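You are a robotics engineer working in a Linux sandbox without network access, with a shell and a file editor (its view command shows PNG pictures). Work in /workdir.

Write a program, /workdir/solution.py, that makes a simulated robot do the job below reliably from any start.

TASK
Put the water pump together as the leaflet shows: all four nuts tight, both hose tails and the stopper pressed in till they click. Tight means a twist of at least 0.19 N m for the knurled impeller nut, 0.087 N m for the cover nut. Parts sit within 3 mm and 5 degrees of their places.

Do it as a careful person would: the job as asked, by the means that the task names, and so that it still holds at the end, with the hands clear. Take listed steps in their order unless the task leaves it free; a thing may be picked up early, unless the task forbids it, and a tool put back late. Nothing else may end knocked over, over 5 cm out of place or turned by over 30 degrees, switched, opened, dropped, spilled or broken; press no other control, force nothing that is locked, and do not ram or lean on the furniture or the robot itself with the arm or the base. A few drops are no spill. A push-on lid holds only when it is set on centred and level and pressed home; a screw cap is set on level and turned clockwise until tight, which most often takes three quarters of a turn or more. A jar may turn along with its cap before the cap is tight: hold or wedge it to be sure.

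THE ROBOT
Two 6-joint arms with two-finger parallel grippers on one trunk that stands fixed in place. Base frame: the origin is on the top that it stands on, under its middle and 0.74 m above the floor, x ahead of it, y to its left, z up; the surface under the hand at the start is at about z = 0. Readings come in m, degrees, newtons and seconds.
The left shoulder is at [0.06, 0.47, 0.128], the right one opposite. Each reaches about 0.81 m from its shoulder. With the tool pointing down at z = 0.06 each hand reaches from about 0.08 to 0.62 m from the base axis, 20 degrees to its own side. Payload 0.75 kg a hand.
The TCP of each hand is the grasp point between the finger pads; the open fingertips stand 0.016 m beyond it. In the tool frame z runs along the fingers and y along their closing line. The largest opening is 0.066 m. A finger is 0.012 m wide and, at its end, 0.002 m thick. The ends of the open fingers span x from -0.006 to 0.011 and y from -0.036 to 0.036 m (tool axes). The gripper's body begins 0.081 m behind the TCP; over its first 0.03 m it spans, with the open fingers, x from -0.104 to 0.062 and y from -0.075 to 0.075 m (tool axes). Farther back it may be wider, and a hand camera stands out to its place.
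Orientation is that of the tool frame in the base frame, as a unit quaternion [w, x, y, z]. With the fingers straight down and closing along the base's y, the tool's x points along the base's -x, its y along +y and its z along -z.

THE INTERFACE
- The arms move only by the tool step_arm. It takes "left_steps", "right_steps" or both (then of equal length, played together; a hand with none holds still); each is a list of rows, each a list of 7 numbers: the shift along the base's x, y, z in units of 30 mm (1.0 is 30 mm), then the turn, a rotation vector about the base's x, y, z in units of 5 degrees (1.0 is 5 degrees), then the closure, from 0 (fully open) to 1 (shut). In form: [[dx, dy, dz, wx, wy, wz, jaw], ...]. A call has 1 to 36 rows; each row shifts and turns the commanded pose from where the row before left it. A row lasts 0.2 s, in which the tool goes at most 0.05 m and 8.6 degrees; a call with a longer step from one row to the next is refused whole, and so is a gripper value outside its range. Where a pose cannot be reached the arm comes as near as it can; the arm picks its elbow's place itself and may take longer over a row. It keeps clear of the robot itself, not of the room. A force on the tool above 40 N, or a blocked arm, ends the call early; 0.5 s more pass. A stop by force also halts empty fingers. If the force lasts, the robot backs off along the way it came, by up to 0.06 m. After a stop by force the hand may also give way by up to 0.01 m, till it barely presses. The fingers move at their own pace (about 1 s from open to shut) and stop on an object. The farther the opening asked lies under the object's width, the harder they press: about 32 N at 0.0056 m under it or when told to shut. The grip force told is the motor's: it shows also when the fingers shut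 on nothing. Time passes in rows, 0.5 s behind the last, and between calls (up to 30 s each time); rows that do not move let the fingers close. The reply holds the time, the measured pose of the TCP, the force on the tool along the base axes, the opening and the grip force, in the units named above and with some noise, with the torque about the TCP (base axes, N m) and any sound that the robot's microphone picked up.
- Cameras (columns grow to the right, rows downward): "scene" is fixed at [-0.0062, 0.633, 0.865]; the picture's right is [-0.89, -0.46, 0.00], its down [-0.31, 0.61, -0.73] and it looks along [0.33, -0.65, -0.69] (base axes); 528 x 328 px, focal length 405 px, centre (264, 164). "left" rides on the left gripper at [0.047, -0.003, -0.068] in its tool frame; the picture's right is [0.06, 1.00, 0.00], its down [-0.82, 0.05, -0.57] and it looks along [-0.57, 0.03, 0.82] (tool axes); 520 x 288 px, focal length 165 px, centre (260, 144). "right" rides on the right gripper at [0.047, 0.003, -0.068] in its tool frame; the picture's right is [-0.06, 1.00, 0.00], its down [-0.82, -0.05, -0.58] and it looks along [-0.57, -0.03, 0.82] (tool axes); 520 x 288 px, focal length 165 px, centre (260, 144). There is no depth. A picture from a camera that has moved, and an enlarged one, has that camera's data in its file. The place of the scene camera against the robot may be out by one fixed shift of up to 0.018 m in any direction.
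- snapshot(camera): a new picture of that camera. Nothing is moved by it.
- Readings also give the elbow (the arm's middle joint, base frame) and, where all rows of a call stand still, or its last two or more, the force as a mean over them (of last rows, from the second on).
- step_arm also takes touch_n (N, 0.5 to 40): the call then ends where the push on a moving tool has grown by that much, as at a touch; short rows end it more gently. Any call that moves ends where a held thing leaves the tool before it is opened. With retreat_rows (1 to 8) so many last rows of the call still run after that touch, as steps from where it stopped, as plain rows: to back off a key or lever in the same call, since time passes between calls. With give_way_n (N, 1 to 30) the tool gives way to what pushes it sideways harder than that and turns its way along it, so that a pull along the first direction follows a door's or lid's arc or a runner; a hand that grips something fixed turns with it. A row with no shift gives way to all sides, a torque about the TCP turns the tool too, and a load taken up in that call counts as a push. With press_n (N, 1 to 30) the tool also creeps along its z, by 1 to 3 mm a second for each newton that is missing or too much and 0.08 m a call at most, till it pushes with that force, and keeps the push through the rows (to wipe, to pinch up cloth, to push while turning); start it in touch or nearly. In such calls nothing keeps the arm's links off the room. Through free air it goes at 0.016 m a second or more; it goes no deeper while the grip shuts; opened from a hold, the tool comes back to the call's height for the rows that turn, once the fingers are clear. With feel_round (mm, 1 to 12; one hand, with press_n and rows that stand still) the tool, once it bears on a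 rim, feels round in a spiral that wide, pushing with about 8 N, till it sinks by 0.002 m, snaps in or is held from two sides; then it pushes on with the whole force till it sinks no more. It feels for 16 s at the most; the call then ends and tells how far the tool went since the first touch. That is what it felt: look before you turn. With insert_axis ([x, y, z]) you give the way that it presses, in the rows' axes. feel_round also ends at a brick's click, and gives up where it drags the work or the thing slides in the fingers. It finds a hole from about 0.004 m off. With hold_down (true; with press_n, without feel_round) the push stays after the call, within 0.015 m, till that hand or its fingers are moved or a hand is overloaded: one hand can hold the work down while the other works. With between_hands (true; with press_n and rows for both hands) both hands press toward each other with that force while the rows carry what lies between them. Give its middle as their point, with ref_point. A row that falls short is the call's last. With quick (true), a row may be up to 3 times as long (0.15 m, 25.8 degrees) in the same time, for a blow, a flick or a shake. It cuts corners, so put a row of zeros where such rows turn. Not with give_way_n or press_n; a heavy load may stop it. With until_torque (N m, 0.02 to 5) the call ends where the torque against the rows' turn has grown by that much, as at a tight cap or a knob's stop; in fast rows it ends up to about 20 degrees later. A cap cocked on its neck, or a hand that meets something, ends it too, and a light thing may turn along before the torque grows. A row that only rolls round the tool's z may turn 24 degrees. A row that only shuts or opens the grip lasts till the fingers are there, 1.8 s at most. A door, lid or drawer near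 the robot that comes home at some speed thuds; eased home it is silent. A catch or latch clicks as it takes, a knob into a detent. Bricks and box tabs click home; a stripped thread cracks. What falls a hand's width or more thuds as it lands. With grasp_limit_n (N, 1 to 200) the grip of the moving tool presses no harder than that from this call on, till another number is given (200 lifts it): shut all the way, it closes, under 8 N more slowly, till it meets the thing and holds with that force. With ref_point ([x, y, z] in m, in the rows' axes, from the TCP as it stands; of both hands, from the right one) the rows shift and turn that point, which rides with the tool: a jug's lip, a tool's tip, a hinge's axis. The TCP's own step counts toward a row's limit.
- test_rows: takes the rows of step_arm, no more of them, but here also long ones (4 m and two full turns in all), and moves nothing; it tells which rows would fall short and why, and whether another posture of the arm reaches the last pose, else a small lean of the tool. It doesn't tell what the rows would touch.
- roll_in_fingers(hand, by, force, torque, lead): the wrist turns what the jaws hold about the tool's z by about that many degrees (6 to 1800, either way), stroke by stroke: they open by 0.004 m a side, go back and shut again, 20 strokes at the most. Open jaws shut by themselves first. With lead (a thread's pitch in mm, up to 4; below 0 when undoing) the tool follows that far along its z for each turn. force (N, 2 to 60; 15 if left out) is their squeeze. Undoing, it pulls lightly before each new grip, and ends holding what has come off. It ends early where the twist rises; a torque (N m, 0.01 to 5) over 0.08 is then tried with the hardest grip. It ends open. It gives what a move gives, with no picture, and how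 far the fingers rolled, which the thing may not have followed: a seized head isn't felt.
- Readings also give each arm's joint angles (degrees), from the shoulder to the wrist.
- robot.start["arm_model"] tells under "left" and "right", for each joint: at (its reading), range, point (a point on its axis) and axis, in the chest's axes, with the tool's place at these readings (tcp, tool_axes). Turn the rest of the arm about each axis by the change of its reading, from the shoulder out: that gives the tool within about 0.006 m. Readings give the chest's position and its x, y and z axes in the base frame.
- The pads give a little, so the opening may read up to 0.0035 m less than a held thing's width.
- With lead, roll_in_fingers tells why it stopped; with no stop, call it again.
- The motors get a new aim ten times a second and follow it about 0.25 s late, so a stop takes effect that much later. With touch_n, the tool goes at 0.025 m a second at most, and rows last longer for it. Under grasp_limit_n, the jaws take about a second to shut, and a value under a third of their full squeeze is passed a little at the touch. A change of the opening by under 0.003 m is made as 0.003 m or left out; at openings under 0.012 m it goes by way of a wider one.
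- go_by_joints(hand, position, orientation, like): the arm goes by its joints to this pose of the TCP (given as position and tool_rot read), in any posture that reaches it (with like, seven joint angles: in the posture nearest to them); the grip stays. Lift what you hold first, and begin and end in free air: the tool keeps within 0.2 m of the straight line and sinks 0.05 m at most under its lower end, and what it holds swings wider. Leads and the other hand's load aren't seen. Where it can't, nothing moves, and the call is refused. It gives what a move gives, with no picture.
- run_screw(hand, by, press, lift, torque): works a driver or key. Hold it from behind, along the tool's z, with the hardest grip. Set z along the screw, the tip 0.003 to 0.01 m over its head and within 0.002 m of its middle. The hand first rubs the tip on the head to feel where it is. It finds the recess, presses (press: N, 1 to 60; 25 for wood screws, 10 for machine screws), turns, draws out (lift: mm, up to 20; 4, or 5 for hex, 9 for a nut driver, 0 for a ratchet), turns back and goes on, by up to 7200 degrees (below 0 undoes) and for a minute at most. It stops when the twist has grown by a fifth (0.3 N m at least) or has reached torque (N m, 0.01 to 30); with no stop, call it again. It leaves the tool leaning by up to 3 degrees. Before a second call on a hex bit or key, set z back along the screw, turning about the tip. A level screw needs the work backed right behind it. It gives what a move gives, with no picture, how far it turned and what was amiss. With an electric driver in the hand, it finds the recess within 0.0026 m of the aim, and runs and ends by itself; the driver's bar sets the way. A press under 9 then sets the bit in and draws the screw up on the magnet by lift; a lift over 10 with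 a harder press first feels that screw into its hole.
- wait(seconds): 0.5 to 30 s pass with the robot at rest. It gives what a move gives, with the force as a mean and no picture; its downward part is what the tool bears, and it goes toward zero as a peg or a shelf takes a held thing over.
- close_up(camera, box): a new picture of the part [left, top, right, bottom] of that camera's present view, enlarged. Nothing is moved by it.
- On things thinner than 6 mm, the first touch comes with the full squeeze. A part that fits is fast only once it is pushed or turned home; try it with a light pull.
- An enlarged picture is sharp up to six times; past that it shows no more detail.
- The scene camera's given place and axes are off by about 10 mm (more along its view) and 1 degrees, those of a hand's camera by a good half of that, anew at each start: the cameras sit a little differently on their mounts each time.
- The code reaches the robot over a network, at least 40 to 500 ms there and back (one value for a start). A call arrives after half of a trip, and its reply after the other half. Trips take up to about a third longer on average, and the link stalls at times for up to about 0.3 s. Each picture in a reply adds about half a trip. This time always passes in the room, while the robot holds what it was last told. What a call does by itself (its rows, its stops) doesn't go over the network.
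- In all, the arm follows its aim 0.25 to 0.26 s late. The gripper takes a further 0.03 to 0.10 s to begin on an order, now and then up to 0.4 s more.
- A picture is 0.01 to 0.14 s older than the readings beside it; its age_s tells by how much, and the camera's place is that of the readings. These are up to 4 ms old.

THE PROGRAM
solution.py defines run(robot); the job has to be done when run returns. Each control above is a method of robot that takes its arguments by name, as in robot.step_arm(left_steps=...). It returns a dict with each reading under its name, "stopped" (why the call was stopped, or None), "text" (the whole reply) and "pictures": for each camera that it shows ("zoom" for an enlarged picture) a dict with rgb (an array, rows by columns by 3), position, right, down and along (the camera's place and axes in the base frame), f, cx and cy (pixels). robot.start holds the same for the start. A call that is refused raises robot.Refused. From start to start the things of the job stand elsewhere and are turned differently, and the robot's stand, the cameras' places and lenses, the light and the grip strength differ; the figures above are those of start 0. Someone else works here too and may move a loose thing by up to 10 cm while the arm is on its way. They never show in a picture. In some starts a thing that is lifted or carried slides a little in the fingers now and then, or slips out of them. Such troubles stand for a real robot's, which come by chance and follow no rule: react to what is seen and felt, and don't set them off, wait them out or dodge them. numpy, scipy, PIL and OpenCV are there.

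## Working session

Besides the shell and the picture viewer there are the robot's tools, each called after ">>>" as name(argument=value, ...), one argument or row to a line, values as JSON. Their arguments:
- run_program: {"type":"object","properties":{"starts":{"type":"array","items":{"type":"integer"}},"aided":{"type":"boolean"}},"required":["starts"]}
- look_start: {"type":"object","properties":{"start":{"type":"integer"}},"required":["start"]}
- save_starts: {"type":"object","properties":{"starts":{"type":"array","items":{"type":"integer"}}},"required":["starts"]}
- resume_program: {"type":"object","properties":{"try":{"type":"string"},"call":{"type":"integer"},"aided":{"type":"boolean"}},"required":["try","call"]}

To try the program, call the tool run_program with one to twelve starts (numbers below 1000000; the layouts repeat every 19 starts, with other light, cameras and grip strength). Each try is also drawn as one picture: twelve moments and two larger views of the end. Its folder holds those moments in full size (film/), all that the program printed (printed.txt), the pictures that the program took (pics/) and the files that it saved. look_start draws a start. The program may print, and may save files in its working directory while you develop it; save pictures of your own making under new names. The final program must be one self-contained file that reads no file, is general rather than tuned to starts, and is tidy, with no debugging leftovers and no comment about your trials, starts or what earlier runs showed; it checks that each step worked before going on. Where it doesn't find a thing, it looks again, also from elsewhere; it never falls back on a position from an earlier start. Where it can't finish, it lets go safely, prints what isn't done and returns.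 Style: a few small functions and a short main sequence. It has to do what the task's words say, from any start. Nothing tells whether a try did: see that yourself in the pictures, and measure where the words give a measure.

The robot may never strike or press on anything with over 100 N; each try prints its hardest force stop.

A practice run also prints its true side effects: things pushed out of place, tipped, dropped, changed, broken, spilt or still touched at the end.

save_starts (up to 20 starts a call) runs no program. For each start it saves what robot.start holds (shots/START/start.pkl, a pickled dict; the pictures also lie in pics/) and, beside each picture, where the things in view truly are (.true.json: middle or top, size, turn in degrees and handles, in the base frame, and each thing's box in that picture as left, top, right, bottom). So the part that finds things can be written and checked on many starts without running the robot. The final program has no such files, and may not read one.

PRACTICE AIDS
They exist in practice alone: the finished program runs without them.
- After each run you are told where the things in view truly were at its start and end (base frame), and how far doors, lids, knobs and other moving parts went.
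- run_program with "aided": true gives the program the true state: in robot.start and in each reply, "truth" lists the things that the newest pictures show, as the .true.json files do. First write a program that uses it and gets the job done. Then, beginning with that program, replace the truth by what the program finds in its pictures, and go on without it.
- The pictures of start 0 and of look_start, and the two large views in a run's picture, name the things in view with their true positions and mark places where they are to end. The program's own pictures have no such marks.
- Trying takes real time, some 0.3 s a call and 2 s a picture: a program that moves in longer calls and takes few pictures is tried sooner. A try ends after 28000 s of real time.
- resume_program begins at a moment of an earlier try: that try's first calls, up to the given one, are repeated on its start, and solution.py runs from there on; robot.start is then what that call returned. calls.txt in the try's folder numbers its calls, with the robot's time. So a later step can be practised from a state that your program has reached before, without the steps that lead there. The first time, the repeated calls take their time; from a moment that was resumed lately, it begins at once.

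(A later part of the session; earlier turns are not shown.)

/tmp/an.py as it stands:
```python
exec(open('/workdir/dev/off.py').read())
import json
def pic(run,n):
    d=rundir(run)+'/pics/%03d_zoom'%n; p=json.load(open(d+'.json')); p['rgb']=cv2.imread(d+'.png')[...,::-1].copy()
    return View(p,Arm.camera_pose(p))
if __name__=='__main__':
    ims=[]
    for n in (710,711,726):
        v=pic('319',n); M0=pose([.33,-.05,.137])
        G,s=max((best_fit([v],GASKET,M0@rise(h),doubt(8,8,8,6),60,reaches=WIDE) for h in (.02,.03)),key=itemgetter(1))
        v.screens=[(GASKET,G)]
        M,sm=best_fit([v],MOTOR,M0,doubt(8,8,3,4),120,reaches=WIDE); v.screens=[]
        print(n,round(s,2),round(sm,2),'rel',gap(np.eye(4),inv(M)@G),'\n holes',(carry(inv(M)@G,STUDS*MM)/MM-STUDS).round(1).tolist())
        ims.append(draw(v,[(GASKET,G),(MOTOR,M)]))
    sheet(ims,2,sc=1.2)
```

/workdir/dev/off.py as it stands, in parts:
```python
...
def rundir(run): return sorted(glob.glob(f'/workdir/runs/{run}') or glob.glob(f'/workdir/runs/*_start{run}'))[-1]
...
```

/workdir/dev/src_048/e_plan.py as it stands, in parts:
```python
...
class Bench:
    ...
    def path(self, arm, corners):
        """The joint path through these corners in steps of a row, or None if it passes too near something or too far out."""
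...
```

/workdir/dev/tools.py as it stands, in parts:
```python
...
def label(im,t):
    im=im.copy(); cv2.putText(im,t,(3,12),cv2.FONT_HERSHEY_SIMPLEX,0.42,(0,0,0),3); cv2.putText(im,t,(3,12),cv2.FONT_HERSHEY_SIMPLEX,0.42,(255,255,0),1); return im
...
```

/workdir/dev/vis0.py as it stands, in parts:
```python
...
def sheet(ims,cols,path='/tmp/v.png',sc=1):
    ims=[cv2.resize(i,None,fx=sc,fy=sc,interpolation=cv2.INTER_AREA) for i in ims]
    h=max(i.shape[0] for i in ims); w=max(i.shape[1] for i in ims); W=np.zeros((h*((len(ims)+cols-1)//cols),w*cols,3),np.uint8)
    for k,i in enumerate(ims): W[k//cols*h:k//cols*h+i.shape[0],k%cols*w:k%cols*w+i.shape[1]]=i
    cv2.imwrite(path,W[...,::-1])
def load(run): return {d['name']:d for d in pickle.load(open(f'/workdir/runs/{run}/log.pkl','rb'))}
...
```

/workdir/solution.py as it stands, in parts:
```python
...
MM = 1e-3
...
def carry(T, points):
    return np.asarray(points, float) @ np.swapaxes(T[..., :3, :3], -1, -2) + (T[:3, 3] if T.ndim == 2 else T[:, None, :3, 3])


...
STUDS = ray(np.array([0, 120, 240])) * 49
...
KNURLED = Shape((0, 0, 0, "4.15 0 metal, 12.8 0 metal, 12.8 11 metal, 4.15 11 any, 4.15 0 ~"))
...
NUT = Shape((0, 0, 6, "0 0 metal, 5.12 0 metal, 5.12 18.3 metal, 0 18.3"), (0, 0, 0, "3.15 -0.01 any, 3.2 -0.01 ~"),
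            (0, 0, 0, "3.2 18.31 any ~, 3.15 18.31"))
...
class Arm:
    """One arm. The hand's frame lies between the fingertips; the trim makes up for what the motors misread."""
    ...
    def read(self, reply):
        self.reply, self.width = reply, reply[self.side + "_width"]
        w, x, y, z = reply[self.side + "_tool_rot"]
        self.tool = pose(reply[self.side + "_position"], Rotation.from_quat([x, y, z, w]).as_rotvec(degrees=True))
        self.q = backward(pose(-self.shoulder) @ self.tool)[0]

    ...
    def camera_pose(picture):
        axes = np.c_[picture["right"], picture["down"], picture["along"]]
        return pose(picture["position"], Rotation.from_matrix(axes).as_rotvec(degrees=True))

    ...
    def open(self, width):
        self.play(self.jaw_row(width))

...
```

>>> run_program(
  starts=[324,325,326,327,328,329],
)

```text
start 324: the program ran to its end; ended at 2816 s after 1284 calls; force stops 0; side effects: none; picture: runs/060_start324/film.png
truly, at the start (base frame, m): ceramic seal ring middle [0.205, 0.304, 0.016], turned 176.0 degrees; sprung shaft seal middle [0.224, 0.128, 0.019], turned 120.0 degrees; brass impeller middle [0.251, 0.384, 0.019], turned -95.0 degrees; pump gasket middle [0.4, 0.295, 0.026], turned -90.0 degrees; pump cover middle [0.316, -0.238, 0.046], turned 69.0 degrees; inlet strainer middle [0.341, 0.15, 0.028], turned 99.0 degrees; knurled impeller nut middle [0.493, 0.328, 0.018], turned 173.0 degrees; cover nut middle [0.273, -0.046, 0.017], turned -177.0 degrees; cover nut middle [0.202, -0.131, 0.017], turned 65.0 degrees; cover nut middle [0.212, -0.267, 0.017], turned -177.0 degrees; black hose tail middle [0.182, 0.072, 0.013], turned 170.0 degrees; orange hose tail middle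 [0.429, -0.25, 0.026], turned -68.0 degrees; priming stopper middle [0.211, -0.313, 0.007], turned -107.0 degrees; pump motor middle [0.33, 0.05, 0.098], turned -90.0 degrees; gasket rest middle [0.4, 0.295, 0.018], turned -90.0 degrees; pump work board middle [0.475, 0.05, 0.006], turned -90.0 degrees
truly, at the end (base frame, m): sprung shaft seal middle [0.331, 0.049, 0.153], turned 72.0 degrees; brass impeller middle [0.33, 0.05, 0.166], turned 103.0 degrees; pump gasket middle [0.331, 0.05, 0.138], turned 30.0 degrees; pump cover middle [0.329, 0.05, 0.174], turned -90.0 degrees; inlet strainer middle [0.329, 0.067, 0.234], turned 174.0 degrees; knurled impeller nut middle [0.33, 0.05, 0.179], turned 116.0 degrees; cover nut middle [0.306, 0.092, 0.157], turned 173.0 degrees; cover nut middle [0.306, 0.007, 0.157], turned -170.0 degrees; cover nut middle [0.379, 0.05, 0.157], turned -135.0 degrees; black hose tail middle [0.329, 0.068, 0.217], turned -139.0 degrees; orange hose tail middle [0.329, 0.033, 0.217], turned -86.0 degrees; priming stopper middle [0.353, 0.051, 0.207], turned -159.0 degrees; gasket rest middle [0.4, 0.295, 0.018], turned -90.0 degrees

start 325: the program ran to its end; ended at 3053 s after 1415 calls; force stops 0; side effects: none; picture: runs/060_start325/film.png
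truly, at the start (base frame, m): ceramic seal ring middle [0.449, -0.165, 0.016], turned -137.0 degrees; sprung shaft seal middle [0.257, -0.262, 0.019], turned 166.0 degrees; brass impeller middle [0.281, 0.151, 0.019], turned -9.0 degrees; pump gasket middle [0.4, 0.095, 0.026], turned -90.0 degrees; pump cover middle [0.347, -0.517, 0.044], turned 116.0 degrees; inlet strainer middle [0.176, 0.0, 0.012], turned -90.0 degrees; knurled impeller nut middle [0.31, -0.323, 0.018], turned 33.0 degrees; cover nut middle [0.32, -0.272, 0.017], turned -175.0 degrees; cover nut middle [0.214, -0.076, 0.017], turned -176.0 degrees; black hose tail middle [0.189, -0.343, 0.017], turned -150.0 degrees; orange hose tail middle [0.36, -0.314, 0.026], turned -94.0 degrees; priming stopper middle [0.185, -0.132, 0.007], turned -155.0 degrees; nut driver middle [0.5, -0.35, 0.027], turned -90.0 degrees; pump motor middle [0.33, -0.15, 0.098], turned -90.0 degrees; pump work board middle [0.475, -0.15, 0.006], turned -90.0 degrees
truly, at the end (base frame, m): brass impeller middle [0.331, -0.147, 0.166], turned 38.0 degrees; pump gasket middle [0.33, -0.147, 0.138], turned -90.0 degrees; pump cover middle [0.331, -0.147, 0.174], turned -90.0 degrees; inlet strainer middle [0.331, -0.129, 0.234], turned 104.0 degrees; cover nut middle [0.307, -0.105, 0.157], turned 154.0 degrees; cover nut middle [0.306, -0.19, 0.157], turned -163.0 degrees; black hose tail middle [0.331, -0.129, 0.217], turned -164.0 degrees; orange hose tail middle [0.331, -0.164, 0.217], turned -99.0 degrees; priming stopper middle [0.355, -0.147, 0.207], turned 17.0 degrees; nut driver middle [0.5, -0.35, 0.027], turned -90.0 degrees; pump motor middle [0.331, -0.148, 0.098], turned -90.0 degrees

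start 326: the program ran to its end; ended at 2755 s after 1247 calls; force stops 0; side effects: none; picture: runs/060_start326/film.png
truly, at the start (base frame, m): ceramic seal ring middle [0.21, -0.011, 0.016], turned -32.0 degrees; sprung shaft seal middle [0.209, 0.226, 0.019], turned -43.0 degrees; brass impeller middle [0.286, 0.368, 0.019], turned -26.0 degrees; pump gasket middle [0.4, 0.295, 0.026], turned -90.0 degrees; pump cover middle [0.37, -0.271, 0.046], turned 177.0 degrees; inlet strainer middle [0.336, 0.193, 0.028], turned -46.0 degrees; knurled impeller nut middle [0.187, 0.062, 0.006], turned -95.0 degrees; cover nut middle [0.22, -0.132, 0.017], turned -176.0 degrees; cover nut middle [0.227, 0.081, 0.017], turned -176.0 degrees; cover nut middle [0.384, -0.058, 0.017], turned -175.0 degrees; black hose tail middle [0.208, 0.142, 0.026], turned 81.0 degrees; orange hose tail middle [0.474, 0.113, 0.026], turned 67.0 degrees; priming stopper middle [0.19, -0.3, 0.007], turned -60.0 degrees; pump motor middle [0.33, 0.05, 0.098], turned -90.0 degrees; pump work board middle [0.475, 0.05, 0.006], turned -90.0 degrees; gasket rest middle [0.4, 0.295, 0.018], turned -90.0 degrees
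truly, at the end (base frame, m): ceramic seal ring middle [0.331, 0.05, 0.141], turned -86.0 degrees; sprung shaft seal middle [0.332, 0.049, 0.153], turned 92.0 degrees; brass impeller middle [0.331, 0.049, 0.166], turned 167.0 degrees; pump gasket middle [0.331, 0.05, 0.138], turned -90.0 degrees; pump cover middle [0.331, 0.049, 0.174], turned -90.0 degrees; inlet strainer middle [0.331, 0.066, 0.234], turned 29.0 degrees; knurled impeller nut middle [0.331, 0.049, 0.179], turned 175.0 degrees; cover nut middle [0.38, 0.049, 0.157], turned -124.0 degrees; cover nut middle [0.307, 0.007, 0.157], turned 168.0 degrees; cover nut middle [0.307, 0.092, 0.157], turned 131.0 degrees; black hose tail middle [0.331, 0.066, 0.217], turned 48.0 degrees; orange hose tail middle [0.331, 0.031, 0.217], turned -176.0 degrees; priming stopper middle [0.355, 0.049, 0.207], turned 115.0 degrees; gasket rest middle [0.4, 0.295, 0.018], turned -90.0 degrees

start 327: the program ran to its end; ended at 2552 s after 1198 calls; force stops 0; side effects: none; picture: runs/060_start327/film.png
truly, at the start (base frame, m): ceramic seal ring middle [0.187, 0.091, 0.01], turned -71.0 degrees; sprung shaft seal middle [0.475, 0.133, 0.019], turned 104.0 degrees; brass impeller middle [0.193, 0.277, 0.016], turned 17.0 degrees; pump gasket middle [0.4, 0.245, 0.026], turned -90.0 degrees; pump cover middle [0.367, -0.337, 0.046], turned -117.0 degrees; inlet strainer middle [0.247, 0.118, 0.028], turned -87.0 degrees; knurled impeller nut middle [0.298, 0.315, 0.018], turned -40.0 degrees; cover nut middle [0.477, -0.01, 0.017], turned -175.0 degrees; cover nut middle [0.338, -0.185, 0.017], turned -174.0 degrees; cover nut middle [0.412, -0.2, 0.017], turned -174.0 degrees; black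 hose tail middle [0.202, -0.341, 0.025], turned 148.0 degrees; orange hose tail middle [0.227, 0.028, 0.026], turned -175.0 degrees; priming stopper middle [0.204, -0.075, 0.019], turned -119.0 degrees; pump motor middle [0.33, 0.0, 0.098], turned -90.0 degrees; gasket rest middle [0.4, 0.245, 0.018], turned -90.0 degrees; pump work board middle [0.475, 0.0, 0.006], turned -90.0 degrees
truly, at the end (base frame, m): sprung shaft seal middle [0.331, 0.0, 0.153], turned 117.0 degrees; pump gasket middle [0.331, 0.001, 0.138], turned -90.0 degrees; pump cover middle [0.331, 0.001, 0.174], turned -90.0 degrees; inlet strainer middle [0.331, 0.018, 0.234], turned -162.0 degrees; knurled impeller nut middle [0.331, 0.001, 0.179], turned 41.0 degrees; cover nut middle [0.306, -0.042, 0.157], turned 164.0 degrees; cover nut middle [0.38, 0.001, 0.157], turned -73.0 degrees; cover nut middle [0.306, 0.043, 0.157], turned 163.0 degrees; black hose tail middle [0.331, 0.019, 0.217], turned -137.0 degrees; orange hose tail middle [0.331, -0.016, 0.217], turned -117.0 degrees; priming stopper middle [0.355, 0.001, 0.207], turned 149.0 degrees; gasket rest middle [0.4, 0.245, 0.018], turned -90.0 degrees

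start 328: the program ran to its end; ended at 3058 s after 1356 calls; force stops 1, the hardest at 42 N; side effects: none; picture: runs/060_start328/film.png
truly, at the start (base frame, m): ceramic seal ring middle [0.33, 0.161, 0.016], turned 91.0 degrees; sprung shaft seal middle [0.211, 0.036, 0.019], turned -85.0 degrees; brass impeller middle [0.196, 0.386, 0.018], turned 71.0 degrees; pump gasket middle [0.4, 0.295, 0.026], turned -90.0 degrees; pump cover middle [0.36, -0.312, 0.044], turned 91.0 degrees; inlet strainer middle [0.445, 0.104, 0.028], turned 164.0 degrees; knurled impeller nut middle [0.2, 0.097, 0.018], turned -13.0 degrees; cover nut middle [0.327, -0.06, 0.017], turned -176.0 degrees; cover nut middle [0.376, -0.189, 0.017], turned -176.0 degrees; cover nut middle [0.43, -0.06, 0.017], turned -176.0 degrees; black hose tail middle [0.49, 0.168, 0.026], turned 157.0 degrees; orange hose tail middle [0.448, 0.058, 0.026], turned 104.0 degrees; priming stopper middle [0.239, -0.275, 0.019], turned -132.0 degrees; pump motor middle [0.33, 0.05, 0.098], turned -90.0 degrees; gasket rest middle [0.4, 0.295, 0.018], turned -90.0 degrees; pump work board middle [0.475, 0.05, 0.006], turned -90.0 degrees
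truly, at the end (base frame, m): ceramic seal ring middle [0.331, 0.049, 0.141], turned 99.0 degrees; sprung shaft seal middle [0.331, 0.049, 0.153], turned -130.0 degrees; brass impeller middle [0.331, 0.05, 0.166], turned -178.0 degrees; pump gasket middle [0.331, 0.05, 0.138], turned 150.0 degrees; pump cover middle [0.331, 0.049, 0.174], turned -90.0 degrees; inlet strainer middle [0.331, 0.067, 0.234], turned -170.0 degrees; cover nut middle [0.38, 0.049, 0.157], turned -77.0 degrees; black hose tail middle [0.331, 0.066, 0.217], turned 64.0 degrees; orange hose tail middle [0.331, 0.031, 0.217], turned -173.0 degrees; priming stopper middle [0.355, 0.049, 0.207], turned -147.0 degrees; gasket rest middle [0.4, 0.295, 0.018], turned -90.0 degrees

start 329: the program ran to its end; ended at 3132 s after 1323 calls; force stops 0; side effects: none; picture: runs/060_start329/film.png
truly, at the start (base frame, m): ceramic seal ring middle [0.429, 0.164, 0.016], turned 175.0 degrees; sprung shaft seal middle [0.231, 0.193, 0.019], turned 46.0 degrees; brass impeller middle [0.139, 0.113, 0.016], turned 84.0 degrees; pump gasket middle [0.35, 0.245, 0.026], turned -90.0 degrees; pump cover middle [0.206, -0.317, 0.046], turned -40.0 degrees; inlet strainer middle [0.177, 0.006, 0.028], turned -71.0 degrees; knurled impeller nut middle [0.288, 0.363, 0.012], turned 3.0 degrees; cover nut middle [0.277, 0.159, 0.017], turned -173.0 degrees; cover nut middle [0.125, -0.215, 0.005], turned -79.0 degrees; cover nut middle [0.362, -0.334, 0.017], turned -174.0 degrees; black hose tail middle [0.129, -0.074, 0.013], turned 171.0 degrees; orange hose tail middle [0.375, 0.104, 0.026], turned -115.0 degrees; priming stopper middle [0.247, -0.124, 0.019], turned 23.0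 degrees; gasket rest middle [0.35, 0.245, 0.018], turned -90.0 degrees; pump motor middle [0.28, 0.0, 0.098], turned -90.0 degrees; pump leaflet middle [0.594, 0.13, 0.145], turned -90.0 degrees
truly, at the end (base frame, m): ceramic seal ring middle [0.28, 0.001, 0.141], turned 116.0 degrees; sprung shaft seal middle [0.281, 0.001, 0.153], turned 141.0 degrees; pump gasket middle [0.281, 0.001, 0.138], turned 150.0 degrees; pump cover middle [0.28, 0.002, 0.174], turned -90.0 degrees; inlet strainer middle [0.28, 0.02, 0.234], turned -103.0 degrees; knurled impeller nut middle [0.281, 0.001, 0.179], turned -29.0 degrees; cover nut middle [0.256, -0.042, 0.157], turned 167.0 degrees; cover nut middle [0.33, 0.001, 0.157], turned -71.0 degrees; black hose tail middle [0.281, 0.019, 0.217], turned 90.0 degrees; orange hose tail middle [0.28, -0.016, 0.217], turned -165.0 degrees; priming stopper middle [0.304, 0.002, 0.207], turned -169.0 degrees; gasket rest middle [0.35, 0.245, 0.018], turned -90.0 degrees
```

```bash
cd /workdir && cat > /tmp/an5.py <<'E'
__name__='x'; exec(open('/tmp/an.py').read())
import os
hid={325:'K0',328:'K12',329:'1'}; mot={325:(.33,-.15),328:(.33,.05),329:(.28,0)}
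ims=[]
for s in range(324,330):
    e=cv2.imread(sorted(glob.glob(rundir(str(s))+'/film/*'))[-1])
    b=(e[...,0].astype(int)-e[...,2]>40).astype(np.uint8); n,l,st,c=cv2.connectedComponentsWithStats(cv2.dilate(b,np.ones((7,7)))); k=1+st[1:,4].argmax(); x,y=c[k].astype(int); r=e.shape[1]//13
    ims.append(label(cv2.resize(e[max(y-r-10,0):y+r-10,x-r:x+r],(300,288),interpolation=cv2.INTER_CUBIC)[...,::-1].copy(),str(s)))
for s,w in hid.items():
    d=rundir(str(s)); P={int(os.path.basename(f).split('_')[0]):json.load(open(f)) for f in glob.glob(d+'/pics/*_zoom.json')}
    for c in w:
        m=np.r_[mot[s],.137]
        p,r=(m+[0,0,.0475],KNURLED.radius+.0063) if c=='K' else (m+STUDS[int(c)]*MM+[0,0,.0294],NUT.radius+.0095)
        good=[]
        for n,j in P.items():
            T=Arm.camera_pose(j); q=carry(inv(T),p); mid=np.array([260-j['cx'],144-j['cy']])/j['f']
            if .1<q[2]<.24 and norm(q[:2]-mid*q[2])<.022 and abs(np.log(144/j['f']*q[2]**2/norm(q)/r))<.25 and (n<700 if c=='K' else n>600): good.append(n)
        n=max(good); ims.append(label(pic(str(s),n).rgb[:,110:410].copy(),f'{s} {c} {n}'))
sheet(ims,6,sc=.8)
E
OMP_NUM_THREADS=1 python3 /tmp/an5.py; cat runs/060_start*/calls.txt | awk '{$1=$2=$3="";print}' | sort | uniq -c; wc -c runs/060_start*/printed.txt; cmp solution.py runs/060_start324/solution.py && echo same; cp solution.py dev/solution_060_final.py
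```

```text
   1708    close_up
    207    go_by_joints
   5908    step_arm
0 runs/060_start324/printed.txt
0 runs/060_start325/printed.txt
0 runs/060_start326/printed.txt
0 runs/060_start327/printed.txt
0 runs/060_start328/printed.txt
0 runs/060_start329/printed.txt
0 total
same
```

View /tmp/v.png

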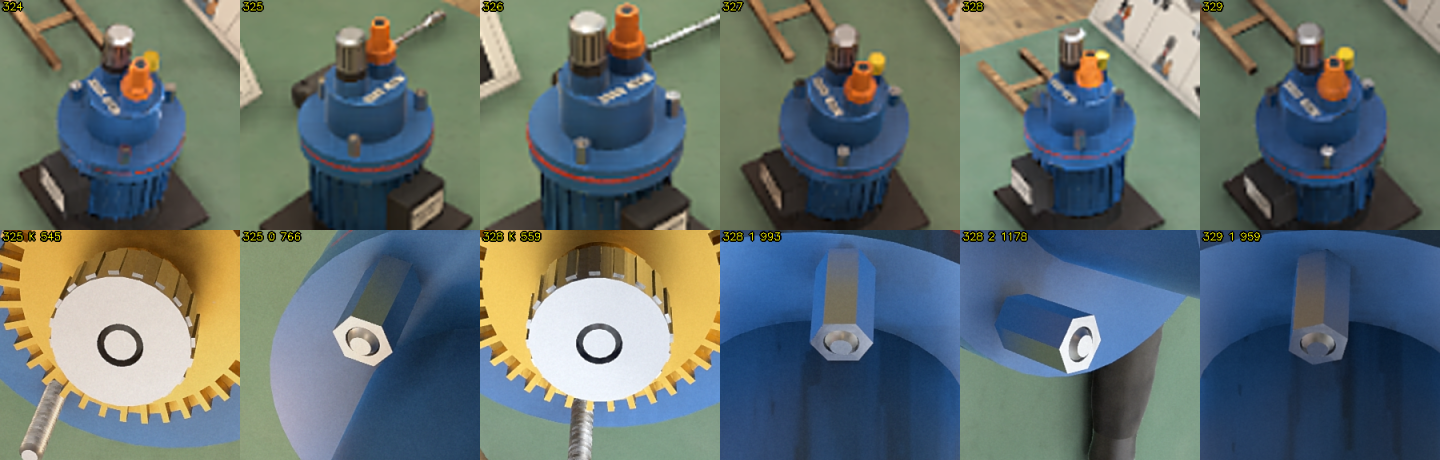

